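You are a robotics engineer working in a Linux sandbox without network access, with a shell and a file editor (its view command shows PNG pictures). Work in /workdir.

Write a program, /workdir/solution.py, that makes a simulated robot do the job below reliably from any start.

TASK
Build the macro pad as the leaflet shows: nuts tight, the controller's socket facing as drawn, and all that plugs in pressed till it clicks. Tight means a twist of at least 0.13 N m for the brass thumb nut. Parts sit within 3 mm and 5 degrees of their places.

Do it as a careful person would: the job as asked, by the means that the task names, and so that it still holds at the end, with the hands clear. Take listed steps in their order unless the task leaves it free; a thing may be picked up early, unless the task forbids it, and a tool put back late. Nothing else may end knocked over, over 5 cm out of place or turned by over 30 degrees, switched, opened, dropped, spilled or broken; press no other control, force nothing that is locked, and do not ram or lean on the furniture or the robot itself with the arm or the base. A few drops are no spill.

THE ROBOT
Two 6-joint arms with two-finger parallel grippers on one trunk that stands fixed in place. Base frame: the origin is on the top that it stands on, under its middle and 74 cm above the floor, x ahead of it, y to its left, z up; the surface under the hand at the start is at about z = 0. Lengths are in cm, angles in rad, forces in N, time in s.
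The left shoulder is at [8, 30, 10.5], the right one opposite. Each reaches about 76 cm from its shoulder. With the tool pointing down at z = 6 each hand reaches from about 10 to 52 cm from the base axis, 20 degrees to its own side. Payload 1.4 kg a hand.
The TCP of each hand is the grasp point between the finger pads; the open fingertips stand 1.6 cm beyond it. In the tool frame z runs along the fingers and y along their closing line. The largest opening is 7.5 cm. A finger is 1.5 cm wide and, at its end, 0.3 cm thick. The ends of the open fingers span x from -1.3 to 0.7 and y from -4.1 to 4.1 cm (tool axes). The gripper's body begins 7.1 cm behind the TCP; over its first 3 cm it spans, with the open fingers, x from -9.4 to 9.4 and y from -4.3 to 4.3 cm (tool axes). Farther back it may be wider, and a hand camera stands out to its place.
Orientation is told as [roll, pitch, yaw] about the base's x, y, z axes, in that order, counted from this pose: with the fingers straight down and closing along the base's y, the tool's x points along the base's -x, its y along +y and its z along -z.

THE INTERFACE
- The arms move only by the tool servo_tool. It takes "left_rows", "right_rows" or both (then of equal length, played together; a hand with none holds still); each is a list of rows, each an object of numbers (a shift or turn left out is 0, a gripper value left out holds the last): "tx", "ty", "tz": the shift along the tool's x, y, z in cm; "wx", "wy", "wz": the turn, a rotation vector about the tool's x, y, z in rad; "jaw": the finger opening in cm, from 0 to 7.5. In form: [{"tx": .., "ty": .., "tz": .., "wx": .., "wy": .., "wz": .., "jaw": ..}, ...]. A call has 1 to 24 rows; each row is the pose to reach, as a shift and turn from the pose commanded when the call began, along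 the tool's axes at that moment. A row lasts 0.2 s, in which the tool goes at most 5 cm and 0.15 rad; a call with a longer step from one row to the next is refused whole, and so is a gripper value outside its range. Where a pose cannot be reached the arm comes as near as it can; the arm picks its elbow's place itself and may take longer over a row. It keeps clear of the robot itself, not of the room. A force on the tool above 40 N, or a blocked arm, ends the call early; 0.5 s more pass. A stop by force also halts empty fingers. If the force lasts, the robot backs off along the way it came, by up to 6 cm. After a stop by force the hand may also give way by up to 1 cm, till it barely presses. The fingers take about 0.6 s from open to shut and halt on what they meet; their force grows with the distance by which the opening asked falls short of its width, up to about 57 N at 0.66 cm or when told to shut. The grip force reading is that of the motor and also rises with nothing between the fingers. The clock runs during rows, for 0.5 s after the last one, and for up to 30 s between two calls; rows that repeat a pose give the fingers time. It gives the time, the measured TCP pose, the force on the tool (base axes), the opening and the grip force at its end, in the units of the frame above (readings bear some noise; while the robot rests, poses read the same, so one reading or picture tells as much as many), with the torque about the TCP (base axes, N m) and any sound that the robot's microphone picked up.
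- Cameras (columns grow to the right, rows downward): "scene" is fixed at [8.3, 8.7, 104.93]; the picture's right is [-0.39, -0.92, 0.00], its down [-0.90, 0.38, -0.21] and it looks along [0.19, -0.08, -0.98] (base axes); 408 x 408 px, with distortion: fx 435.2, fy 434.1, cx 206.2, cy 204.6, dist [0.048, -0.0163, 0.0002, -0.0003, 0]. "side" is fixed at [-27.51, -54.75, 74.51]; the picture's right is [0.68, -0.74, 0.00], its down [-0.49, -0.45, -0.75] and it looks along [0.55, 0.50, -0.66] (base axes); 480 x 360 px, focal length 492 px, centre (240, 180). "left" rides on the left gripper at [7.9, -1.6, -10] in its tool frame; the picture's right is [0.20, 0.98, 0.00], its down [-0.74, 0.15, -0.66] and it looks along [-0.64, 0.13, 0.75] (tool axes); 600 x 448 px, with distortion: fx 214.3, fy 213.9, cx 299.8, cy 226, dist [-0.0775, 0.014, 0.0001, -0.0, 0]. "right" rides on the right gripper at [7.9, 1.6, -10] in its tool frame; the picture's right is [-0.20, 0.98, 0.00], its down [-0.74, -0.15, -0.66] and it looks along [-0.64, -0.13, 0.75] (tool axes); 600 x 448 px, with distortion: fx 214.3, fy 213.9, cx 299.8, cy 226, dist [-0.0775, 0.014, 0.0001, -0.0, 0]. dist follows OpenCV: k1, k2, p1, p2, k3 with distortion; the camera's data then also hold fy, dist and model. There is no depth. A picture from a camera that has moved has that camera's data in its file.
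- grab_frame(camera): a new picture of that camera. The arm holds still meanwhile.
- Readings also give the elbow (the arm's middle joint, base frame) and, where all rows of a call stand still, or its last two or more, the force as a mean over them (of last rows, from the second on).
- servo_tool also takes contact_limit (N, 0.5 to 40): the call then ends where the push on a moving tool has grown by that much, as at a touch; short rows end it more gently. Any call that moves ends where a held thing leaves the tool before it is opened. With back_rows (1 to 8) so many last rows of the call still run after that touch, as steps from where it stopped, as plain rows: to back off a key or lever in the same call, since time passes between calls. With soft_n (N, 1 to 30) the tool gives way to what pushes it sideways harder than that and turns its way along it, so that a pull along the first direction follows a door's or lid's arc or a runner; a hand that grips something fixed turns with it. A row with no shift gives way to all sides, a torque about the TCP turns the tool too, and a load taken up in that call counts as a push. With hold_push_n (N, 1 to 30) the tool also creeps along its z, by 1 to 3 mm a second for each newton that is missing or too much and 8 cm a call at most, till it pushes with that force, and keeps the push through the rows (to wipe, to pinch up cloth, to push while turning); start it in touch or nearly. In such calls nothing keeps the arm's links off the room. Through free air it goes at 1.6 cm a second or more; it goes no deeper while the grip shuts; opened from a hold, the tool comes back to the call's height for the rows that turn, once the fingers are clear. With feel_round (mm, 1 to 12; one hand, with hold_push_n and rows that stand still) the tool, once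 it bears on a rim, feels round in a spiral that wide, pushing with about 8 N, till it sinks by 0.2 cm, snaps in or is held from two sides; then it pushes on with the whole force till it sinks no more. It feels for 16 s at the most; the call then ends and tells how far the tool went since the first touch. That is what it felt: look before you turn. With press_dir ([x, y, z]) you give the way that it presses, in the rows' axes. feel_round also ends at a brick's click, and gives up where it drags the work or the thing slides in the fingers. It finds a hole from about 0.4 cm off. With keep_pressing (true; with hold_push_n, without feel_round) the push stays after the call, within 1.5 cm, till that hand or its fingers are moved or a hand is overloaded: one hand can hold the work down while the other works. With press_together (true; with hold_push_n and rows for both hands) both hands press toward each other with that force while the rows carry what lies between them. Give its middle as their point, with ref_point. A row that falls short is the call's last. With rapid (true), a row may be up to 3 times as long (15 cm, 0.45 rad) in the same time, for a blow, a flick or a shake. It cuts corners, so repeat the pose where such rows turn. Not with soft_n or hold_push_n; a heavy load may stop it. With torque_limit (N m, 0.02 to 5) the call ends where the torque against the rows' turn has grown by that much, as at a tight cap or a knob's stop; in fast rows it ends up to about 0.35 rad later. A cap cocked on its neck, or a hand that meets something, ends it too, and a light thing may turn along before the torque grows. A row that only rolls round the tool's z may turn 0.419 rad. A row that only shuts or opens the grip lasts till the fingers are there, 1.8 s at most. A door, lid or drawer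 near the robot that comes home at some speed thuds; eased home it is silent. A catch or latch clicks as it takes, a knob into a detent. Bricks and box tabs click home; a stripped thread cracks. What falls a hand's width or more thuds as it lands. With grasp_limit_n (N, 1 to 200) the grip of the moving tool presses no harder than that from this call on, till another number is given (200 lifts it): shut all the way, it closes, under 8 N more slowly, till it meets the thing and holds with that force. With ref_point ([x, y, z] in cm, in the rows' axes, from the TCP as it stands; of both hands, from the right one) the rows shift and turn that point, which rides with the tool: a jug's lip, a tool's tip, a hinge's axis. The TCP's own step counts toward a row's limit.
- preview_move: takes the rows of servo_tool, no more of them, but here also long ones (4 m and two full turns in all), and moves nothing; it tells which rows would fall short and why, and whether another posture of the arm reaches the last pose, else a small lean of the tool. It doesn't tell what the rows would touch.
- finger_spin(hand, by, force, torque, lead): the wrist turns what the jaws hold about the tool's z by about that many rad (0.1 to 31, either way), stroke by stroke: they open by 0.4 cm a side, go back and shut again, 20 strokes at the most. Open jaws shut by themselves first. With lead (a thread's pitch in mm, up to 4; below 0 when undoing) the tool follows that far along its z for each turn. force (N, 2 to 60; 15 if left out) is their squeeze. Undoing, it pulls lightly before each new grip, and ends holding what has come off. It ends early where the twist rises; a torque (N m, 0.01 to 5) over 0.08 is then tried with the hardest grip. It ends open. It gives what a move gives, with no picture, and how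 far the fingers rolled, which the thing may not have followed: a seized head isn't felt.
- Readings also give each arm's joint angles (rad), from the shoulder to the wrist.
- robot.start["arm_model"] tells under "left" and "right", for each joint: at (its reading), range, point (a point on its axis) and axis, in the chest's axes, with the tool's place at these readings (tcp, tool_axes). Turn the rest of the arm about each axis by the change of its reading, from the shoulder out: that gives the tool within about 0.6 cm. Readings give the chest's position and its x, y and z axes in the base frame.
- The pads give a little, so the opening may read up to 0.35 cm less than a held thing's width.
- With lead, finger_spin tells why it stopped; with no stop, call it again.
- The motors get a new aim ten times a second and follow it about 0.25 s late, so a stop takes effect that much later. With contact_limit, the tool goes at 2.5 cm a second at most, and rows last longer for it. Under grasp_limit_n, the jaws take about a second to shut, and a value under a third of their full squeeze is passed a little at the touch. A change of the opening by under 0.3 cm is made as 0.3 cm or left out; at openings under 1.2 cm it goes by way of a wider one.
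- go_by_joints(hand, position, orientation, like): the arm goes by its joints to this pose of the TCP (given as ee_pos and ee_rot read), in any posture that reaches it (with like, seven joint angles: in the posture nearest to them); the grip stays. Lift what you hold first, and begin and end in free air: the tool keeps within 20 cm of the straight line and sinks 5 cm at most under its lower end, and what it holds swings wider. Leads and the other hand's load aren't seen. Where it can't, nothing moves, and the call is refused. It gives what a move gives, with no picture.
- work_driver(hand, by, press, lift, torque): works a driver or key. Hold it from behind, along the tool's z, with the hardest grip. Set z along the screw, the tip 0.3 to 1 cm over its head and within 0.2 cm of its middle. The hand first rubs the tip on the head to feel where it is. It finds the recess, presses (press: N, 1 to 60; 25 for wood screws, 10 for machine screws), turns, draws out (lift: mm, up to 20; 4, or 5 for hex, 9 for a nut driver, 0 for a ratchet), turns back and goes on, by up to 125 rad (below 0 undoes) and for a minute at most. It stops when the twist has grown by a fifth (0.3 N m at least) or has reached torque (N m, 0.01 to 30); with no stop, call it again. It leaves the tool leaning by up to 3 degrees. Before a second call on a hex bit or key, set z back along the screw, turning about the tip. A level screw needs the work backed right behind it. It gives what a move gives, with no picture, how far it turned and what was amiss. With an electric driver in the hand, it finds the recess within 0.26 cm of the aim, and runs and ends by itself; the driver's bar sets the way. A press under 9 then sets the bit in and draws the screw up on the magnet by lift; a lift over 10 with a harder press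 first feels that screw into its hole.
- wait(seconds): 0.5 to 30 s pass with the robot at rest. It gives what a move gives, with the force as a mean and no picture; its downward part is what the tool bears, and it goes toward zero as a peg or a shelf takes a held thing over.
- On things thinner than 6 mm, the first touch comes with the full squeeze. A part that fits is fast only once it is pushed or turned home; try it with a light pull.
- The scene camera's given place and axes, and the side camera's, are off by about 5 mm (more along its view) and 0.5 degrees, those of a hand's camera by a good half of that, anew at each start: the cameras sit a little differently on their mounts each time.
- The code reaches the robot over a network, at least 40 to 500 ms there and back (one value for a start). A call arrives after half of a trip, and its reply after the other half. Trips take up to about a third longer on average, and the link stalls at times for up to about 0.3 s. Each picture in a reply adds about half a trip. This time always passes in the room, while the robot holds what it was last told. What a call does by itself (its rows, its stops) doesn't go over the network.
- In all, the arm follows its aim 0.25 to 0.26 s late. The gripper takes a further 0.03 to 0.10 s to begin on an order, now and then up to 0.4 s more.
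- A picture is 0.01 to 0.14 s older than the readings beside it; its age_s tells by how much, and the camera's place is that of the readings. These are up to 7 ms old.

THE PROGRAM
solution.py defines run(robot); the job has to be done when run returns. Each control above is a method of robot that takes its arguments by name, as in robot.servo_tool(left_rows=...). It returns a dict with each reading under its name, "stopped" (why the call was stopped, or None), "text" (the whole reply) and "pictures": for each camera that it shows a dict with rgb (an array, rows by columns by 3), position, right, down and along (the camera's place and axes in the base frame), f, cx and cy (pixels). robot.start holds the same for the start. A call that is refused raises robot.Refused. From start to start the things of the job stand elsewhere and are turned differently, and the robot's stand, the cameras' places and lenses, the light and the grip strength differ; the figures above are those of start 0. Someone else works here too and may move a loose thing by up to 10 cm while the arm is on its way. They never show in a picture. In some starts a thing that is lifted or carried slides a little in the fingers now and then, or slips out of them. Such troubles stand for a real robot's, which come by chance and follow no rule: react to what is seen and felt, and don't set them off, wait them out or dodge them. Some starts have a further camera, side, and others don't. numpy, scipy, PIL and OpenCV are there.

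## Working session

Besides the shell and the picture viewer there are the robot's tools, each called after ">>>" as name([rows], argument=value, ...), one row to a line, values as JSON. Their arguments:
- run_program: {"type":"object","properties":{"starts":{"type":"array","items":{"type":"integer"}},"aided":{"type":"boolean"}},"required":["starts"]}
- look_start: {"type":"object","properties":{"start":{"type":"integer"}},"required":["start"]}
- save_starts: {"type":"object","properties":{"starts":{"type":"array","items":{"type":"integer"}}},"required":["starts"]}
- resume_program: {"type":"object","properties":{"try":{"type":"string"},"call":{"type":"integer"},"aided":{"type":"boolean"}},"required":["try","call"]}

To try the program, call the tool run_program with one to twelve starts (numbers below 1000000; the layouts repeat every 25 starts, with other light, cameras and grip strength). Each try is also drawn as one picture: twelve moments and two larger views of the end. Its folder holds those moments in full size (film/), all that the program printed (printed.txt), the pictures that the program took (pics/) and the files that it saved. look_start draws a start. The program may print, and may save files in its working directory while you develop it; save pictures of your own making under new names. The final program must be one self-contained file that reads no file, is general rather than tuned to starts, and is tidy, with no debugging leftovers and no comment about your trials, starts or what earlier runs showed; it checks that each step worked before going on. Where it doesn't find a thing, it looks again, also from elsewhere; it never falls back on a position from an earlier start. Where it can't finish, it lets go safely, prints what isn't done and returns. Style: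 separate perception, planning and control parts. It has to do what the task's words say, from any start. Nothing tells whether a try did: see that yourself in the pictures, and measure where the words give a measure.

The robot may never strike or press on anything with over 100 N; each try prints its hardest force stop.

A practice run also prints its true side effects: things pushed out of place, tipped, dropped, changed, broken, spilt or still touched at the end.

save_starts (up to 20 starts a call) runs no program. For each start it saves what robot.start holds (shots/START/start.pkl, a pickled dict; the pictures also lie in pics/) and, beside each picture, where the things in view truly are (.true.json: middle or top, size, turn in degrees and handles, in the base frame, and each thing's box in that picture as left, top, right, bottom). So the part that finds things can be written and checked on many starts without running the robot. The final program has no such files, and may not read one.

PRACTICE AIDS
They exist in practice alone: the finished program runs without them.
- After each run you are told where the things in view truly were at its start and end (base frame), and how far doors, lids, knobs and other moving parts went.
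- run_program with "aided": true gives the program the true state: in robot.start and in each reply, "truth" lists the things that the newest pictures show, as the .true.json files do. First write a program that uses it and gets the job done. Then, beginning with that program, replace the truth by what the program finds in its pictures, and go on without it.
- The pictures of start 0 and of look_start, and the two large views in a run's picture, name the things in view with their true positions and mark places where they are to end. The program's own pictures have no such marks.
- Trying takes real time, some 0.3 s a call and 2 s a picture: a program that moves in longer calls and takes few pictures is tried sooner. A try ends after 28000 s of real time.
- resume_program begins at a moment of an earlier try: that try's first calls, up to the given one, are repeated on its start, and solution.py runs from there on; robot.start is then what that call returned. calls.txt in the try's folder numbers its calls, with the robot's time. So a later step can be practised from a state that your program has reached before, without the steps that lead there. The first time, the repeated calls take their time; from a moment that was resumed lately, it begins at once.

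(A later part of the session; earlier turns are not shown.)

```bash
cd /workdir && cat src/65_handler.py
```

```text
# ================================================================ control: finding, taking and carrying

GENTLE = 7.0     # N with which the fingers first meet a small part
AWKWARD = 4.3    # the cost of a move beyond which a plate is rather shoved to a better place
RISKY = 7.0      # that beyond which more views are first taken round a small part, as they may show more room
LEEWAY = 0.7     # by which a hand may stray toward its arm's foot
HOVER = 6.5      # the grasp point's height for a close look at a small part
DROOP = 0.003    # how far a hand sinks as its fingers shut, for each cm of its reach


class Handler:
    """Finds things, takes them and puts them down."""

    def __init__(self, robot):
        self.right, self.left = self.arms = Arm(robot, "right"), Arm(robot, "left")
        self.right.other, self.left.other = self.left, self.right
        self.scene = Scene([arm.body for arm in self.arms])
        self.room = Room(self.scene)
        self.planner = Planner(self.room, [arm.body for arm in self.arms], self.permits)
        self.first_views = [arm.view_of(robot.start["pictures"][arm.side]) for arm in self.arms]
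        self.lens = self.first_views[0].lens
        self.tours = itertools.count()
        self.misses = collections.Counter()      # thing: how often in a row the fingers have failed to get it

    def arm_with(self, body):
        return next(arm for arm in self.arms if arm.body is body)

    def travel(self, arm, goal, jaw=None):
        way = route(self.room, arm.body, arm.hand, goal, max(arm.opening, jaw or 0), arm.load, arm.other.balls())
        if way is None:
            raise NoWay("there is no clear way")
        arm.follow(way, jaw, stride=2.4 if isinstance(arm.thing, Part) else 4.2)

    def park(self, arm):
        hand = self.room.parking(arm.body)
        if arm.miss(hand) > 4:
            self.travel(arm, hand, WIDE_OPEN)

    def look(self, arm):
        """A new view, from which the scene and the pose of what the hand holds are brought up to date."""
        view = arm.look()
        if arm.thing:
            seen = in_hand(view, arm.thing, view.hand @ arm.held)
            view.shows_load = seen is not None
            if view.shows_load:
                arm.held = inverse(view.hand) @ seen
            view.mask_solid(carry(view.hand @ arm.held, arm.thing.corners))
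        self.scene.add(view)
        return view

    def tour(self, look, near=None, views=()):
        """Views of the kit's part of the table, or of what is near a place, taken with both hands in turn."""
        survey, views = Survey(self.room, self.lens, next(self.tours), near), list(views)
        for view in views:
            survey.add(view)
        for arm, most in ((self.left, 5), (self.right, 11)):
            if survey.concerns(arm.body):
                if arm is self.right or not views:
                    self.park(arm.other)
                for _ in range(most):
                    way = survey.next_way(arm.body, arm.hand, arm.other.balls())
                    if way is None:
                        break
                    arm.follow(way, WIDE_OPEN)
                    views.append(look(arm))
                    survey.add(views[-1])
        return views

    def survey(self):
        """The first look round, which also calibrates the arms."""
        def look(arm):
            views.append(arm.look())
            self.scene.table_end = table_end(views) + doubt
            return views[-1]

        views, doubt = list(self.first_views), 2.5
        self.scene.table_end = table_end(views) + doubt
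        self.scene.calibrate(self.tour(look, views=views))

    def locate(self, thing):
        """A thing's pose; if that is not known, it is sought: near where it was, on the pad, under the board, everywhere."""
        scene, near = self.scene, self.scene.last_seen.get(thing)
        if scene.whereabouts(thing) is None and near is not None:
            scene.search(thing, scene.views[-1:], near)
            if scene.whereabouts(thing) is None:
                scene.search(thing, self.tour(self.look, near), near)
        if scene.whereabouts(thing) is None and thing in scene.unsteady.intersection(PARTS) and scene.top is TOP_FRAME:
            self.salvage(thing)
        board = scene.whereabouts(BOARD)
        if scene.whereabouts(thing) is None and thing is CORK and scene.top is BASE and board is not None and board[2, 3] > STICK_TOP:
            self.put_aside(BOARD, self.planner.clearing(BOARD, board))
            scene.search(thing, self.tour(self.look, board), board)
        if scene.whereabouts(thing) is None:
            scene.search(thing, self.tour(self.look), None)
        if scene.whereabouts(thing) is None:
            raise Trouble(f"the {thing.name} is not to be seen")
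        return scene.whereabouts(thing)

    def way_to(self, move):
        """The way to where a hand looks at a thing before it takes it; None if none is clear."""
        arm, opening = self.arm_with(move.body), move.grasp.first.opening
        self.park(arm.other)
        hover = self.room.above(arm.body, move.grasp.over(move.frame, 3.5), CRUISE if move.thing in LAYERS else HOVER, opening)
        return route(self.room, arm.body, arm.hand, hover, max(arm.opening, opening), others=arm.other.balls())

    def permits(self, move):
        """Whether a hand has a way to a move's grasp that the robot's own check lets pass with some leeway."""
        arm, way = self.arm_with(move.body), self.way_to(move)
        if way is not None and abs(arm.opening - move.grasp.first.opening) > 0.6:
            arm.set_jaw(move.grasp.first.opening)
        descent = move.grasp.descent(move.frame)
        closer = shifted(*LEEWAY * unit(arm.body.chain.foot - descent[-1][:2, 3])) @ descent[-1]
        return way is not None and arm.may_follow(descent + [closer], way)

    def glances(self, arm):
        """Views from where a hand is, and then from round about."""
        hover = arm.hand
        yield self.look(arm)
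        for shift in disc(4.0, 0)[::8]:
            if self.room.clearance(arm.body, shifted(*shift) @ hover, arm.opening) > 1.0:
                arm.follow([shifted(*shift) @ hover])
                view = self.look(arm)
                arm.follow([hover])
                yield view

    def inspect(self, arm, thing, frame):
        """A thing's pose as the hand over it sees it, or None.  Glare may hide a part, so it is then viewed from round about."""
        for view in self.glances(arm):
            seen = self.scene.confirm(thing, frame, view)
            if seen is not None or thing in LAYERS or any(find.score > 0.6 and distance(find.frame, frame) < 11
                                                          for find in self.scene.finds_of(thing.whole)):
                return seen
        return None

    def shut(self, arm, thing):
        if thing not in LAYERS:
            arm.set_jaw(0, grasp_limit_n=GENTLE)
        arm.set_jaw(0, grasp_limit_n=arm.grasp.force)

    def correct_depth(self, arm, part, height):
        """Grips a part anew till the hand has the height that leaves the fingers room at its seat."""
        for _ in range(3):
            if part in SWITCHES.values() and arm.opening > arm.grasp.width + 0.06:      # they are on its flange
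                height = max(height, arm.hand[2, 3] + 0.17)
            elif arm.opening < arm.grasp.width - 0.25:                                  # they are above its body
                height = min(height, arm.hand[2, 3] - 0.2)
            rise = height - arm.hand[2, 3]
            if abs(rise) < 0.12:
                break
            arm.set_jaw(arm.grasp.opening)
            arm.nudge([(0, 0, rise)])
            self.shut(arm, part)

    def close_on(self, arm, thing, frame, grasp, rise):
        """Brings the open fingers down round a thing from a little above it and shuts them; gives its pose in the hand."""
        hand, near = grasp.over(frame), grasp.over(frame, rise)
        arm.follow([near], stride=2.0)
        arm.settle(near, 0.1)
        if arm.miss(near) > 0.5:
            raise Trouble(f"the hand does not get to the {thing.name}")
        if abs(arm.opening - grasp.opening) > 0.3:
            arm.set_jaw(grasp.opening)
        arm.grasp, exact = grasp, thing in PARTS and grasp.fitting and grasp.force == HARDEST and not grasp.touching
        aim = shifted(z=exact * DROOP * norm(hand[:2, 3] - arm.body.chain.foot)) @ hand
        arm.follow([aim], stride=0.7)
        for allowed in (1.0, 0.45, 0.45, 0.19)[:3 + exact]:
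            if arm.hand[2, 3] > aim[2, 3] + allowed:
                raise Trouble(f"something beside the {thing.name} is in the fingers' way")
            arm.settle(aim, 0.12 if grasp.touching else 0.09, tries=1)
        if grasp.touching:
            arm.press(2)
        self.shut(arm, thing)
        if exact and arm.opening > 0.2:
            self.correct_depth(arm, thing, hand[2, 3])
        if not arm.grips():
            raise Trouble(f"the fingers have missed the {thing.name}")
        held = inverse(grasp.hand)
        held[[0, 2], 3] = (inverse(arm.hand) @ frame)[[0, 2], 3]
        return held

    def take(self, move):
        """Takes a thing as a move says; gives the arm, or None if the thing is not as the move supposed."""
        arm, grasp, thing, frame = self.arm_with(move.body), move.grasp, move.thing, move.frame
        way, planned = self.way_to(move), grasp.over(frame)
        self.planner.tried.append(planned)
        if way is not None:
            arm.follow(way, grasp.first.opening)
            frame = self.inspect(arm, thing, frame)
        if frame is None:
            return None
        if way is None or not arm.may_follow(grasp.descent(frame)):
            self.planner.barred += [(arm.body, planned), (arm.body, grasp.over(frame))]
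            return None
        self.scene.unsteady.add(thing.whole)
        self.misses[thing] += 1
        arm.grasp = grasp.first
        arm.follow(grasp.descent(frame)[:1], stride=2.5)
        held = self.close_on(arm, thing, frame, grasp.first, 1.4)
        if grasp.first is not grasp:
            frame = levelled(arm.hand @ held, frame[2, 3])
            arm.set_jaw(grasp.first.opening, grasp_limit_n=HARDEST)
            held = self.close_on(arm, thing, frame, grasp, 0.7)
        arm.thing, arm.held, self.misses[thing] = thing, held, 0
        self.scene.lose(thing, frame)
        arm.follow([shifted(*height * frame[:3, :3] @ grasp.way) @ arm.hand for height in (0.6, 1.6, 3.4)], stride=1.0)
        self.look(arm)
        return arm

    def let_go(self, arm, widest=WIDE_OPEN):
        """Opens the fingers and draws the hand back the way it came."""
        grasp, arm.thing = arm.grasp, None
        if arm.opening < grasp.opening - 0.1 or arm.squeeze > 3:
            arm.set_jaw(min(max(grasp.opening, arm.opening + 0.5), widest), grasp_limit_n=HARDEST)
        arm.grasp, clear = None, arm.hand @ shifted(z=-2.8) if grasp.slanting else shifted(z=2.5) @ arm.hand
        arm.follow([clear, self.room.above(arm.body, clear, HOVER, arm.opening)], stride=2.0)

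    def put_down(self, arm, place):
        thing, hand = arm.thing, place @ inverse(arm.held)
        self.planner.shunned.append(hand)
        self.travel(arm, shifted(z=3.5) @ hand)
        arm.settle(shifted(z=1.6) @ hand, 0.3, 9.0)
        arm.follow([shifted(z=0.3) @ hand], stride=0.7)
        arm.press(2)
        self.planner.shunned.pop()
        self.scene.expect(thing, levelled(arm.hand @ arm.held, place[2, 3]))
        self.let_go(arm)
        self.look(arm)

    def set_aside(self, arm):
        """Puts what a hand holds on a free place, or back where it was."""
        hold = copy.copy(arm.grasp)
        hold.hand = inverse(arm.held)
        move = self.planner.onto_table([Move(0, arm.body, hold, arm.thing, arm.hand @ arm.held, None)], anywhere)
        self.put_down(arm, move.target if move else self.scene.last_seen[arm.thing.whole])

    def put_aside(self, thing, move):
        if move is None:
            raise Trouble(f"there is no way to move the {thing.name}")
        arm = self.take(move)
        if arm:
            self.put_down(arm, move.target)

    def shove(self, plate, frame, shove):
        """Frees a plate that has fallen where the fingers can't get round it."""
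        arm = self.arm_with(shove.body)
        self.park(arm.other)
        self.travel(arm, self.room.above(arm.body, shove.hands[-1], CRUISE, 0.0), 0.0)
        frame = self.inspect(arm, plate, frame)
        shove = frame is not None and self.planner.shove(plate, frame, [arm.body])
        if shove:
            self.planner.tried.append(shove.hands[0])
            self.travel(arm, shifted(z=3.5) @ shove.hands[0])
            self.scene.lose(plate, frame)
            self.misses[plate] = 0
            arm.follow(shove.hands, stride=0.8)
            arm.press(2)
            arm.drag(shove.drag, 2)
            arm.follow([shifted(z=2.5) @ arm.hand, self.room.above(arm.body, arm.hand, CRUISE, 0.0)], WIDE_OPEN, stride=2.0)
            self.look(arm)

    def salvage(self, part):
        """Looks for a lost part on the pad, and moves it to the table if it is there."""
        def go_over(spot):
            move = self.planner.pinch(part, flat_pose(*spot[:2], max(spot[2] - 0.9, LAYER_TOP[TOP_FRAME] - 0.35), yaw_of(self.scene.pad)))
            arm = self.arm_with(move.body)
            self.park(arm.other)
            self.travel(arm, raised(arm.body, move.grasp.over(move.frame), CRUISE - 1), WIDE_OPEN)
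            return arm, move

        arm, _ = go_over(self.scene.pad[:3, 3])
        spot = self.scene.spot_on_pad(part, list(self.glances(arm)))
        if spot is not None:
            arm, move = go_over(spot + self.scene.pad[:3, 0] * (0, 0.35, -0.35)[self.misses[part] % 3])
            self.misses[part] += 1
            arm.held, arm.thing = self.close_on(arm, part, move.frame, move.grasp, 2.2), part
            arm.follow([shifted(z=3.0) @ arm.hand], stride=0.7)
            self.set_aside(arm)
            self.scene.search(part, self.scene.views[-1:], self.scene.last_seen[part])

    def turn_over(self, arm):
        """Stands the nut in a hand on its other end: between the fingers it is rolled on to its side, and then on again."""
        place = self.planner.rolling_place(arm.body, arm.hand @ arm.held)
        if place is None:
            raise Trouble("there is no room to turn the nut over")
        self.put_down(arm, place @ flat_pose(yaw=-arm.grasp.yaw))
        place = self.inspect(arm, NUT, place)
        if place is None:
            raise Trouble("the nut is not where it was put")
        self.scene.lose(NUT, place)
        for ahead, middle in ((0.0, 0.5), (0.35, 0.87)):
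            frame, grasp = place @ shifted(x=ahead), rolling_grasp(middle, -NUT_LEAN)
            self.close_on(arm, NUT, frame, grasp, 1.4)
            rolled = frame @ pose(rotation([0, 2 * NUT_LEAN, 0]), UP * 1.0) @ shifted(z=-middle) @ grasp.hand
            arm.follow([shifted(z=1.2) @ arm.hand, shifted(z=1.0) @ rolled, shifted(z=0.3) @ rolled], stride=0.7)
            arm.press(2)
            arm.set_jaw(grasp.opening)
        self.let_go(arm)
        self.look(arm)

    def uncover(self, thing):
        """A thing's pose, once it is upright and no loose plate lies on it."""
        for _ in range(6):
            frame, hindrance = self.locate(thing), self.scene.hindrance(thing)
            if hindrance is None:
                return frame
            frame = self.uncover(hindrance) if thing in LAYERS else frame
            self.put_aside(hindrance, self.planner.clearing(hindrance, frame))
        raise Trouble(f"the {thing.name} is not free to be taken")

    def fetch(self, thing, landings):
        """Takes a thing so that it can go to one of its landings, by way of the table if need be; gives arm and landing."""
        for turn in range(8):
            frame = self.uncover(thing)
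            move, final = self.planner.next_move(thing, frame, landings)
            if thing in PARTS and turn == 0 and (move is None or move.cost > RISKY):
                self.tour(self.look, frame)
                self.scene.find_leaflets()
                continue
            disturbed = thing in LAYERS and (thing in self.scene.last_seen or self.misses[thing] > 1)
            awkward = disturbed and (move is None or move.cost + self.misses[thing] > AWKWARD + 0.5 * turn)
            shove = awkward and self.planner.shove(thing, frame, self.planner.bodies)
            arm = self.shove(thing, frame, shove) if shove else self.take(move) if final else self.put_aside(thing, move)
            if arm:
                return arm, move.target
        raise Trouble(f"the {thing.name} could not be taken")

    def bring_out(self, part):
        """Moves a small part away from an arm's foot if it lies close by one."""
        for _ in range(4):
            finds = [find for find in self.scene.sure_finds(part) if self.planner.foot_distance(find.frame) < CRAMPED]
            move = finds and self.planner.outward(finds[0].part, finds[0].frame)
            if not move:
                break
            self.put_aside(part, move)
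            self.locate(part)

    def recover(self):
        """Leaves both hands empty and clear of the table, whatever they were doing."""
        for arm in self.arms:
            if arm.stuck and arm.hand[2, 3] > 5.5:
                arm.swing(self.room.parking(arm.body))
            if arm.thing and arm.grips():
                self.set_aside(arm)
            elif arm.grasp:
                if arm.thing:
                    self.scene.last_seen[arm.thing.whole] = arm.hand @ arm.held
                self.let_go(arm)
                self.look(arm)
```

```bash
cd /workdir && cat src/40_scene.py devtail.py
```

```text
# ================================================================ perception: the whole table

ON_PAD = np.array([0.2, 0.2, 0.05, 0.003, 0.003, 0.01])      # how far the pad may be from where it was last seen


def table_end(views):
    """The y at which the table ends on the right, as far as the right hand has seen it."""
    grid = Grid(1.0, (0, 48), (-110, -28))
    rgb, worth = mosaic([view for view in views if view.body.side == "right"], grid, 0.0)
    seen = worth > 0.8
    share = (table_like(tones(rgb)) & seen).sum(0) / np.maximum(seen.sum(0), 8)
    bare = np.convolve(share, np.ones(3) / 3, "same") < 0.15
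    return float(grid.y[0, np.nonzero(bare[:-1])[0].max(initial=0)] + 2)


def lies_at(frame, place):
    """Whether a plate seen at this pose lies flat at that place."""
    gap = twist_of(inverse(place) @ frame)
    return norm(gap[:2]) < 0.4 and gap[2] < 0.3 and norm(gap[3:]) < 0.04


class Scene:
    """All that the views have told about the table."""

    def __init__(self, bodies):
        self.atlas = Atlas(bodies)
        self.views = []              # those that tell where the table is bare
        self.marks = {}              # plate: Landmark, for the plates that lie open to view
        self.finds = []              # what looks like loose small parts
        self.last_seen = {}          # thing: pose, for things that are lost
        self.unsteady = set()        # parts that may have toppled
        self.filled = set()          # seats
        self.refuted = collections.defaultdict(list)      # plate: poses at which a close look did not show it
        self.top = None              # the pad's highest layer so far
        self.pad_in_top = None       # the pad's frame, whose origin is the middle of its foot, in that layer's
        self.table_end = -40.0       # y of the table's right edge; other furniture stands beyond it
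        self.kit_end = 40.0          # y beyond which things belong to another job
        self.leaflets = np.array([(47.0, y) for y in range(-100, 60, 2)])      # points along the leaflets' feet

    @property
    def pad(self):
        return levelled(self.marks[self.top].frame @ self.pad_in_top, 0)

    def in_kit(self, x, y, slack=0.0):
        return (x > -3) & (x < 70) & (y > self.table_end) & (y < self.kit_end + slack)

    def calibrate(self, views):
        """Finds the arms' errors and the plates in the views of a first survey."""
        self.views, self.atlas.views = list(views), list(views)
        for body in self.atlas.bodies:
            body.mount = shifted(*camera_shift([view for view in views if view.body is body])) @ body.mount
        for view in views:
            view.update()
            view.mask_robot()
        self.atlas.settle_ties(tie_points(views))
        self.table_end = table_end(views)
        for _ in range(2):
            for plate in (TOP_FRAME, SWITCH_PLATE, BOARD, SPACER, CORK, BASE):
                if plate not in self.marks or not self.marks[plate].sightings:
                    self.marks.pop(plate, None)
                    self.find_plate(plate, views)
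                if plate is TOP_FRAME and plate in self.marks:
                    self.kit_end = self.marks[plate].frame[1, 3] + 14
            for plate, mark in self.marks.items():
                sightings = [Sighting(view, plate, mark.frame, 0.3) for view in best_views(views, mark.frame, 12)]
                mark.sightings = [sighting for sighting in sightings if sighting.good]
            self.atlas.settle(4)
        self.take_stock(views)

    def take_stock(self, views):
        """Finds the small parts and the leaflets in the views of a whole survey."""
        self.views, self.finds = list(views), []
        self.find_leaflets()
        self.find_parts(PARTS, views)

    def find_leaflets(self):
        """They stand at the table's far side, where no view shows a wide stretch of it."""
        grid = Grid(1.0, (43, 68), (self.table_end + 2, 50))
        points = grid.points(0.3)
        blocked = (~self.vacant(points) & (self.heights(points, 1.0) == 0)).astype(np.uint8)
        blocked = cv2.morphologyEx(blocked, cv2.MORPH_CLOSE, np.ones((3, 3)))
        blocked = cv2.dilate(cv2.erode(blocked, np.ones((9, 17))), np.ones((9, 15)))
        blocked[-1] = 1
        self.leaflets = np.c_[grid.x[blocked.argmax(0), 0] - 1.0, grid.y[0]]

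    def find_plate(self, plate, views, slack=0.0):
        known = [(other, mark.frame) for other, mark in self.marks.items()]
        frame = find_plate(views, plate, lambda x, y: self.in_kit(x, y, slack) & (x < 54), known, self.refuted[plate],
                           plate in self.last_seen)
        if frame is not None:
            self.note(plate, turned_like(plate, frame, self.last_seen[plate]) if plate in self.last_seen else frame)

    def find_parts(self, parts, views, near=None):
        def allowed(x, y):
            printed = x > np.interp(y, *self.leaflets.T[::-1]) + 4      # on a leaflet
            return ~printed & self.in_kit(x, y, 10) & (near is None or np.hypot(x - near[0, 3], y - near[1, 3]) < 14)

        for view in views:
            self.mask_pad(view)
        shades = sorted({part.shades[0] for part in parts} | ({"black"} if DISPLAY in parts else set()))
        fresh = find_parts(views, shades, allowed, [part for part in parts if part.toppled and part in self.unsteady])
        self.finds = fresh + [old for old in self.finds if all(distance(old.frame, new.frame) > 1.4 for new in fresh)]

    def search(self, thing, views, near):
        """Looks for a lost thing in these views, near a place or everywhere."""
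        if thing in LAYERS:
            self.find_plate(thing, views, 10.0)
        else:
            self.find_parts((thing,), views, near)

    def note(self, plate, frame):
        """Takes a plate as a landmark from now on."""
        heights = (plate.thickness,) if plate is BASE else (plate.thickness, STICK_TOP + plate.thickness)
        self.marks[plate] = Landmark(frame, (LAYER_TOP[plate],) if plate is self.top else heights)
        self.atlas.landmarks.append(self.marks[plate])

    def note_top(self, plate, frame, pad):
        """Takes a plate as the pad's highest layer."""
        self.marks.pop(self.top, None)
        self.top, self.pad_in_top = plate, inverse(levelled(frame, LAYER_TOP[plate])) @ pad
        self.note(plate, frame)

    def note_laid(self, plate, frame, pad, view):
        """Takes a plate as the pad's highest layer if the view shows it at this pose; False if it does not."""
        sighting = Sighting(view, plate, frame, 0.3)
        if not sighting.good or not lies_at(sighting.frame, frame):
            return False
        seen = levelled(sighting.frame, frame[2, 3])
        self.note_top(plate, seen, blend(pad, seen @ inverse(frame) @ pad, 0.5))
        return True

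    def expect(self, thing, frame):
        """Notes that a thing has been put at this pose; one that may topple has to be looked at again."""
        self.last_seen[thing.whole] = frame
        if thing in LAYERS:
            self.note(thing, frame)
        elif not thing.whole.toppled:
            self.finds.append(Find(thing, 1.0, frame))

    def lose(self, thing, frame):
        """Forgets that a thing is at this pose."""
        self.last_seen[thing.whole] = frame
        self.marks.pop(thing, None)
        self.finds = [find for find in self.finds if find.part.whole is not thing.whole or distance(find.frame, frame) > 1.4]

    def finds_of(self, part):
        """What looks like a part, upright or toppled, the likeliest first."""
        return sorted((find for find in self.finds if find.part.whole is part), key=lambda find: -find.score)

    def sure_finds(self, part):
        """The likeliest of those, as many as the kit has of the part."""
        return self.finds_of(part)[:2 if part is NUT else 1]

    def whereabouts(self, thing):
        """A thing's pose; None if it is not known."""
        if thing in LAYERS:
            return self.marks[thing].frame if thing in self.marks else None
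        return next((find.frame for find in self.finds_of(thing)), None)

    def hindrance(self, thing):
        """What has to be moved before a thing can be taken: a plate that lies on it, or its own toppled form; or None."""
        if thing in LAYERS:
            return self.lying_on(thing)
        form = self.finds_of(thing)[0].part
        return None if form is thing else form

    def confirm(self, thing, frame, view):
        """A thing's pose as a close view shows it; None if it is not where it was thought to be."""
        if thing in LAYERS:
            sighting = Sighting(view, thing, frame, 0.3)
            if sighting.good and (thing.turns > 1 or facing([view], thing, sighting.frame) > -0.15):
                return sighting.frame
            self.refuted[thing].append(frame)
            self.lose(thing, frame)
            return None
        self.lose(thing, frame)
        self.unsteady |= {thing} & {DISPLAY}
        self.find_parts((thing.whole,), [view], frame)
        if thing is CONTROLLER:      # glare may leave too little of its colour for a patch that shows its middle
            self.finds += [find for find in [fit_part([view], thing, frame[:3, 3])] if find.score > 0.7]
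        upright = thing in PARTS
        near = [turned_like(thing, find.frame, frame) for find in self.finds_of(thing.whole) if (find.part in PARTS) == upright]
        weights = np.repeat([1, 4 if upright else 2], 3)
        return next((seen for seen in near if norm(twist_of(inverse(frame) @ seen) * weights) < 1.0), None)

    def add(self, view):
        """Takes in a new view."""
        self.views.append(view)
        self.atlas.views.append(view)
        for plate, mark in self.marks.items():
            if best_views([view], mark.frame, 1):
                sighting = Sighting(view, plate, mark.frame, 0.2)
                if sighting.good:
                    mark.sightings.append(sighting)
        self.atlas.settle(1)
        for old in self.atlas.views[-20:-1]:
            old.forget()
        for old in self.atlas.views[:-20]:
            old.retire()

    def pad_in(self, view):
        """The pad's frame as a view shows it, and whether it shows that well; None if the pad is not where it was."""
        frame = self.marks[self.top].frame
        fit = Fit([view], self.top, frame, ON_PAD, (6, 4, 3, 2, 2))
        if fit.refuted:
            self.lose(self.top, frame)
            return None, False
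        if fit.good and norm(twist_of(inverse(frame) @ fit.frame) * [1, 1, 0, 0, 0, 8]) > 0.3:
            self.note(self.top, fit.frame)
        return levelled(fit.frame, fit.frame[2, 3]) @ self.pad_in_top, fit.good

    def mask_pad(self, view):
        if self.top in self.marks:
            view.mask_solid(carry(self.pad, np.vstack([slab(HALF_LENGTH + 0.2, HALF_WIDTH + 0.2, 0, LAYER_TOP[self.top]),
                                                       slab(POST_U + 1, 1.5, PAD_TOP)])))

    def spot_on_pad(self, part, views):
        """Where over the pad these views agree on most of a loose part's colour; None if they show too little of it."""
        spots = box_corners(np.arange(-HALF_LENGTH, HALF_LENGTH, 0.15), np.arange(-HALF_WIDTH, HALF_WIDTH, 0.15), np.arange(2.3, 4.2, 0.2))
        spots, votes = carry(self.pad, spots).reshape(10, -1, 3), []
        for view in views:
            own = likeness(view.tones, part.shades[0]) * (view.clearance > 2)
            if part is not KNOB:      # the circuit board shows darkly through the holes
                own *= np.exp(np.minimum(view.tones[..., 0] + 0.3, 0))
            for seat in self.filled:
                if part.shades[0] in seat.part.shades:
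                    fill_hull(own, view.project(carry(self.pad, seat.place + seat.part.corners * [1.1, 1.1, 1])), 0)
            pixels = view.project(spots)
            votes.append(np.where(view.shows(pixels, 5), sample(cv2.GaussianBlur(own, (0, 0), 6), pixels), 0.01))
        worth = np.exp(np.log(np.add(votes, 0.02)).mean(0))
        return spots.reshape(-1, 3)[worth.argmax()] if worth.max() > 0.05 else None

    def things(self):
        """Each thing whose pose is known, with that pose."""
        return ([(plate, mark.frame) for plate, mark in self.marks.items()]
                + [(find.part, find.frame) for part in PARTS for find in self.sure_finds(part)])

    def heights(self, points, margin, but=()):
        """How high the known things, but for these, reach within a margin of these points."""
        tops = np.zeros(points.shape[:-1])
        for thing, frame in self.things():
            if thing not in but:
                inside, above = over(thing, frame, points, margin)
                if inside.any():
                    tops = np.maximum(tops, inside * (self._pad_heights(points, margin) if thing is self.top else
                                                      points[..., 2] - above + thing.relief(carry(inverse(frame), points), margin)))
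        return tops

    def _pad_heights(self, points, margin):
        local = carry(inverse(self.pad), points)
        tops = [LAYER_TOP[plate] + plate.relief(local, margin) for plate in LAYERS[:LAYERS.index(self.top) + 1]]
        return np.max(tops + [PAD_TOP * (np.abs(local[..., 1]) < 1.8 + margin) * (self.top is TOP_FRAME)], 0)

    def lying_on(self, plate):
        """The loose plate that lies on this one, if there is any."""
        points = carry(self.marks[plate].frame, [(u, v, 0) for u in np.linspace(-9.8, 9.8, 21) for v in (-2.6, 0, 2.6)])
        for other, mark in self.marks.items():
            inside, above = over(other, mark.frame, points, 0.0)
            if other not in (plate, self.top) and inside.any() and np.median(above[inside]) < 0:
                return other
        return None

    def vacant(self, points):
        """Whether some view sees bare table through each of these points."""
        return np.any([view.ground_at(points) == BARE for view in self.views], 0)

    def occupied(self, points, thing, frame):
        """Whether some view sees something through each of these points that is not this thing."""
        seen = np.zeros(points.shape[:-1], bool)
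        levels = np.linspace(0, frame[2, 3] + thing.relief(np.zeros(3), 20.0), 4)
        for view in self.views:
            eye = view.camera[:3, 3]
            own = [over(thing, frame, eye + (points - eye) * (level - eye[2]) / (points[..., 2:] - eye[2]), 0.3)[0] for level in levels]
            seen |= (view.ground_at(points) == TAKEN) & ~np.any(own, 0)
        return seen



# ------------------------------------------------ development wrappers (not part of the final program)
import pickle, time, traceback, os, json, gzip, copy
np.set_printoptions(suppress=True, linewidth=200, precision=2, floatmode='maxprec')
OPT = dict(limit=1e9, stop_on_trouble=False, last_step=None, resume=None)
#OPTIONS
class D: quiet = False; preview = ''; t0 = time.time(); t = 0; calls = 0; truth = []; reply = {}; log = open('log.txt', 'w', buffering=1); step = 0; B = None; recs = open('recs.pkl', 'wb')
class Enough(BaseException): pass
def P(*a): print(f"{D.t:6.1f} c{D.calls}", *a, file=D.log)
def deg(t): return t * [1, 1, 1, 57.3, 57.3, 57.3]
def show(f): return f"{f[:3,3]} y{np.degrees(yaw_of(f)):.0f} t{np.degrees(tilt_of(f)):.1f}"
TN = {'base': 'macro pad base', 'circuit board': 'green circuit board', 'spacer': 'white spacer', 'switch plate': 'macro pad switch plate', 'top frame': 'orange top frame', 'controller': 'blue controller board'}
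def true_of(thing, near):
    n = TN.get(thing.name, thing.name.replace(' switch', ' key switch'))
    c = [t for t in D.truth if n in t['name']]
    if not c: return 'true ?'
    t = min(c, key=lambda t: norm(np.array(t['centre']) - near[:3, 3]))
    mid = (thing.corners[:, 2].min() * (thing in LAYERS) + max(thing.relief(np.zeros(3), 20), 1.5 * ('switch' in thing.name and thing not in LAYERS), 1.2 * (thing is CONTROLLER))) / 2
    d = np.array(t['centre']) - carry(near, [0, 0, mid])
    return f"true-bel {d} dy{wrapped(t['yaw'] - np.degrees(yaw_of(near)), 360 / (thing.turns or 3600)):.0f} tilt{t['tilt']}"
NAMED = {t.name: t for t in LAYERS + PARTS}
NAMED.update({f'{p.name}#{i}': t for p in PARTS for i, t in enumerate(p.toppled)}); KEYS = {t: k for k, t in NAMED.items()}
class Pk(pickle.Pickler):
    def persistent_id(self, o):
        if isinstance(o, (Plate, Part)): return KEYS[o]
        if isinstance(o, Spy): return 'robot'
    def reducer_override(self, o):
        if isinstance(o, View):
            d = {k: v for k, v in vars(o).items() if k not in ('rgb', 'tones', 'clearance')}
            if 'raw' in d and all(o is not v for v in D.B.scene.views[-1:]): d['ground'] = o.ground; d.pop('raw'); d.pop('free')
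            return View.__new__, (View,), d
        return NotImplemented
def checkpoint(name):
    with gzip.open(name + '.pkl.gz', 'wb', 1) as f: Pk(f).dump(D.B)
def load_checkpoint(path, robot):
    class U(pickle.Unpickler):
        def persistent_load(self, k): return robot if k == 'robot' else NAMED[k]
        def find_class(self, m, n): return globals()[n] if n.split('.')[0] in globals() and isinstance(globals().get(n), type) else super().find_class(m, n)
    return U(gzip.open(path)).load()
class Spy:
    def __init__(s, r): s.r, s.start, s.Refused = r, r.start, r.Refused
    def __getattr__(s, name):
        def call(**k):
            if time.time() - D.t0 > OPT['limit'] or os.path.exists('/workdir/tmp/stop'): raise Enough()
            r = getattr(s.r, name)(**k); D.calls += 1; D.t = r.get('t', D.t); D.truth = r.get('truth') or D.truth
            if name == 'preview_move':
                D.preview = r['text'][:150]
                if 'every row' not in r['text'] and not D.quiet: P('   preview', r['text'])
            elif name != 'grab_frame':
                D.reply = r; x = [l for l in r['text'].split('\n') if l and not l.startswith(('left_', 'right_', 'left joints', 'right joints', 'chest', 't:', 'stops so far'))]
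                if x: P('   !', x)
            return r
        return call
def wrap(owner, name):
    def deco(f):
        old = owner[name] if isinstance(owner, dict) else getattr(owner, name)
        new = lambda *a, **k: f(old, *a, **k); new.__name__ = name
        owner.__setitem__(name, new) if isinstance(owner, dict) else setattr(owner, name, new)
    return deco
G = globals()
def feel(arm): return f"w{arm.opening} gf{D.reply.get(arm.side+'_finger_force')} F{D.reply.get(arm.side+'_contact_force')}"
@wrap(Trouble, '__init__')
def _(old, self, *a):
    old(self, *a); P('TROUBLE', *a, [f.name for f in traceback.extract_stack() if f.name not in ('_', '<lambda>', 'run')][-5:])
    for arm in D.B.handler.arms:
        if arm.thing: P('   held', show(arm.hand @ arm.held), true_of(arm.thing, arm.hand @ arm.held), feel(arm))
        elif arm.grasp: P('   fingers', show(arm.hand), feel(arm))
    if OPT['stop_on_trouble']: raise Enough()
@wrap(Arm, 'look')
def _(old, arm):
    v = old(arm); S = D.B.scene
    pickle.dump(dict(call=D.calls, side=arm.side, reading=arm.reading, opening=arm.opening, errors=arm.body.errors.copy(), mount=arm.body.mount, balls=v.robot_balls, table=v.table,
                     thing=arm.thing and KEYS[arm.thing], held=arm.held, top=S.top and S.top.name, pad=S.pad if S.top in S.marks else None, truth=D.truth, step=D.step,
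                     where=[f.name for f in traceback.extract_stack() if f.name not in ('_', '<lambda>', 'look')][-1]), D.recs); D.recs.flush()
    return v
@wrap(Handler, 'tour')
def _(old, *a, **k):
    v = old(*a, **k); P('tour', len(v), 'views'); return v
@wrap(Scene, 'take_stock')
def _(old, S, views):
    old(S, views); P('table', S.table_end, round(S.kit_end), 'leaflet', S.leaflets[S.leaflets[:, 1] < S.kit_end, 0].min())
    P('plates', *[f"{p.name[:4]} {show(m.frame)} n{len(m.sightings)};" for p, m in S.marks.items()])
    P('finds', *[f"{f.part.name} {f.score:.2f} {f.frame[:2,3].round(0)};" for f in S.finds])
@wrap(Scene, 'search')
def _(old, S, thing, views, near):
    old(S, thing, views, near); f = S.whereabouts(thing); P('search', KEYS[S.finds_of(thing)[0].part] if S.finds_of(thing) else thing.name, len(views), 'views:', None if f is None else show(f) + ' ' + true_of(thing, f))
@wrap(Scene, 'confirm')
def _(old, S, thing, frame, view):
    f = old(S, thing, frame, view)
    P('  confirm', 'NO ' + true_of(thing, frame) if f is None else f"{deg(twist_of(inverse(frame) @ f))} {true_of(thing, f)}", [f'{KEYS[x.part][-2:]} {x.score:.2f}' for x in S.finds if x.part.whole is thing.whole]); return f
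@wrap(Handler, 'take')
def _(old, H, m):
    thing, frame = m.thing, m.frame; g = m.grasp; P('take', KEYS[thing], show(frame), m.body.side, f"cost {m.cost:.1f} yaw {np.degrees(g.yaw):.0f} at {g.hand[:3,3]} pitch {np.degrees(math.acos(min(-g.hand[2,2],1))):.0f} fit={g.fitting} touch={g.touching}")
    arm = old(H, m)
    if arm: P('  taken', feel(arm), 'held', deg(twist_of(g.hand @ arm.held)), true_of(thing, arm.hand @ arm.held))
    return arm
@wrap(Handler, 'put_down')
def _(old, H, arm, place):
    t = arm.thing; P('put', t.name, show(place)); old(H, arm, place); f = H.scene.last_seen[t.whole]; P('  put', show(f), true_of(t, f))
@wrap(Handler, 'shove')
def _(old, H, plate, frame, s):
    P('SHOVE', plate.name, show(frame), round(s.cost, 1), s.body.side, [h[:3, 3] for h in s.hands], s.drag); old(H, plate, frame, s); P('  shoved', true_of(plate, frame))
@wrap(Arm, 'swing')
def _(old, arm, hand):
    P('SWING', show(arm.hand)); old(arm, hand); P('  swung', arm.miss(hand))
@wrap(Fit, '__init__')
def _(old, f, *a):
    old(f, *a); D.fit = f
@wrap(G, 'in_hand')
def _(old, view, thing, guess):
    r = old(view, thing, guess); f = D.fit; P('  in hand', 'ok' if r is not None else 'NO', f"{f.agreeing}/{f.shown}", deg(twist_of(view.hand) * 0 + np.r_[view.hand[:3, :3].T @ (f.frame - guess)[:3, 3], view.hand[:3, :3].T @ turn_vector(f.frame @ inverse(guess))]), true_of(thing, guess if r is None else r)); return r
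@wrap(Scene, 'pad_in')
def _(old, S, view):
    was = S.pad; r = old(S, view); f = D.fit; P('  pad', f"{f.agreeing}/{f.shown} good={f.good}", 'NO' if r[0] is None else deg(twist_of(inverse(was) @ r[0]))[[0, 1, 2, 5]]); return r
@wrap(Scene, 'note_laid')
def _(old, S, plate, frame, pad, view):
    r = old(S, plate, frame, pad, view); f = D.fit; P('  laid', r, f"{f.agreeing}/{f.shown}", deg(twist_of(inverse(frame) @ f.frame)), true_of(plate, frame)); return r
@wrap(Builder, 'thread')
def _(old, B, arm, target, across):
    r = old(B, arm, target, across); P('  thread', r is not None, across, deg(twist_of(inverse(B.scene.pad @ target) @ arm.hand @ arm.held)), feel(arm)); return r
@wrap(Fitter, 'touch_rim')
def _(old, F, across, yaw):
    h = F.arm.held; r = old(F, across, yaw); P('  rim', F.offset(), 'held moved', (F.arm.held - h)[:3, 3], feel(F.arm), true_of(F.seat.part, F.arm.hand @ F.arm.held), f"yaw {np.degrees(wrapped(hand_yaw(F.arm.hand) - yaw_of(F.pad))):.0f}", r, "err", np.array(F.errors)); return r
@wrap(Handler, 'permits')
def _(old, H, m):
    D.quiet = True; r = old(H, m); D.quiet = False; g = m.grasp; P('  permits', r, m.body.side, f"cost {m.cost:.1f} yaw {np.degrees(g.yaw):.0f} lean {g.way[:2]} z {g.hand[2,3]:.1f}", '' if r else D.preview); return r
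@wrap(Handler, 'shut')
def _(old, H, arm, thing):
    z = arm.hand[2, 3]; old(H, arm, thing)
    if thing in PARTS: P(f'  shut w{arm.opening} tips {arm.hand[2, 3] - FINGERTIP:.2f} moved {arm.hand[2, 3] - z:.2f}')
@wrap(Fitter, 'seek')
def _(old, F, search, hops):
    D.hops = []; D.F = F; r = old(F, search, hops); D.F = None; P('  seek', r, len(D.hops), *D.hops); return r
@wrap(Arm, 'nudge')
def _(old, arm, s, **k):
    old(arm, s, **k)
    if getattr(D, 'F', None): D.hops.append(D.F.offset())
    elif arm.thing in LAYERS and len(s) > 20: P('  wiggle', deg(twist_of(inverse(D.B.scene.pad @ shifted(z=POST_TOP + arm.thing.thickness)) @ arm.hand @ arm.held)), feel(arm))
@wrap(Handler, 'close_on')
def _(old, H, arm, thing, frame, grasp, rise):
    r = old(H, arm, thing, frame, grasp, rise)
    if thing in PARTS: P('  closed', feel(arm), deg(twist_of(inverse(frame @ grasp.hand) @ arm.hand)))
    return r
@wrap(Fitter, 'work_in')
def _(old, F):
    c = D.calls; old(F)
    if D.calls > c: D.hops.append(f'W{F.offset()[2]:.2f}')
@wrap(Fitter, 'press')
def _(old, F):
    old(F); r = F.clicked(); P('  home' if F.arm.thing else '  TOP', r, F.offset(), feel(F.arm), true_of(F.seat.part, F.arm.hand @ F.arm.held)); return r
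@wrap(Arm, 'twirl')
def _(old, arm, place, yaw, jaw, step, **k):
    y = hand_yaw(arm.hand); r = old(arm, place, yaw, jaw, step, **k)
    if k != {'rapid': True}:
        n = sorted((t for t in D.truth if 'nut' in t['name']), key=lambda t: norm(np.array(t['centre']) - place))[:1]
        P('  twirl', r, k.get('torque_limit'), f"{wrapped(hand_yaw(arm.hand) - y):.2f}", arm.hand[:3, 3] - place, feel(arm), 'Tz', D.reply[arm.side + '_torque'][2], [(t['centre'][2], t['yaw']) for t in n])
    return r
def failed():
    open('/workdir/tmp/fails', 'a').write('x')
    if os.path.getsize('/workdir/tmp/fails') >= OPT.get('most_fails', 99): open('/workdir/tmp/stop', 'w')
def run(robot):
    spy = Spy(robot); first = 0
    try:
        if OPT['resume']:
            D.B = B = load_checkpoint(OPT['resume'], spy); first = int(OPT['resume'].split('step')[-1][:2]); r = spy.wait(seconds=.5)
            for arm in B.handler.arms: arm._note(r); arm.stuck = False
        else: D.B = B = Builder(spy)
        for D.step, (name, step, args) in list(enumerate(B.steps()))[first:]:
            P(f"===== {D.step} {name} (real {time.time() - D.t0:.0f} s, cpu {time.process_time():.0f})")
            if D.step in OPT.get('skip', ()): continue
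            if D.step: checkpoint(f'step{D.step:02}')
            if B.attempt(step, args): 
                P('GAVE UP'); print('gave up', name); failed()
                if D.step < 8 or not OPT.get('go_on'): break
            if D.step == OPT['last_step']: break
        else: P('DONE'); print('done')
        B.attempt(B.withdraw, ())
    except Enough: P('ENOUGH'); checkpoint('last')
    except Exception: P('EXCEPTION', traceback.format_exc()); print('exception'); failed(); checkpoint('last')
    P(f"end real {time.time() - D.t0:.0f} s")
def restore(robot, run, step):
    D.t0 = time.time()
    spy = Spy(robot); D.B = B = load_checkpoint(f'/workdir/runs/{run}/step{step:02}.pkl.gz' if step != 'last' else f'/workdir/runs/{run}/last.pkl.gz', spy); r = spy.wait(seconds=.5)
    for arm in B.handler.arms: arm._note(r); arm.stuck = False
    return B
setattr(Handler,'<lambda>',Handler.permits)
@wrap(Fitter, 'retrieve')
def _(old, F, across):
    P('  RETRIEVE', F.offset()); r = old(F, across); P('  retrieved', r); return r
```

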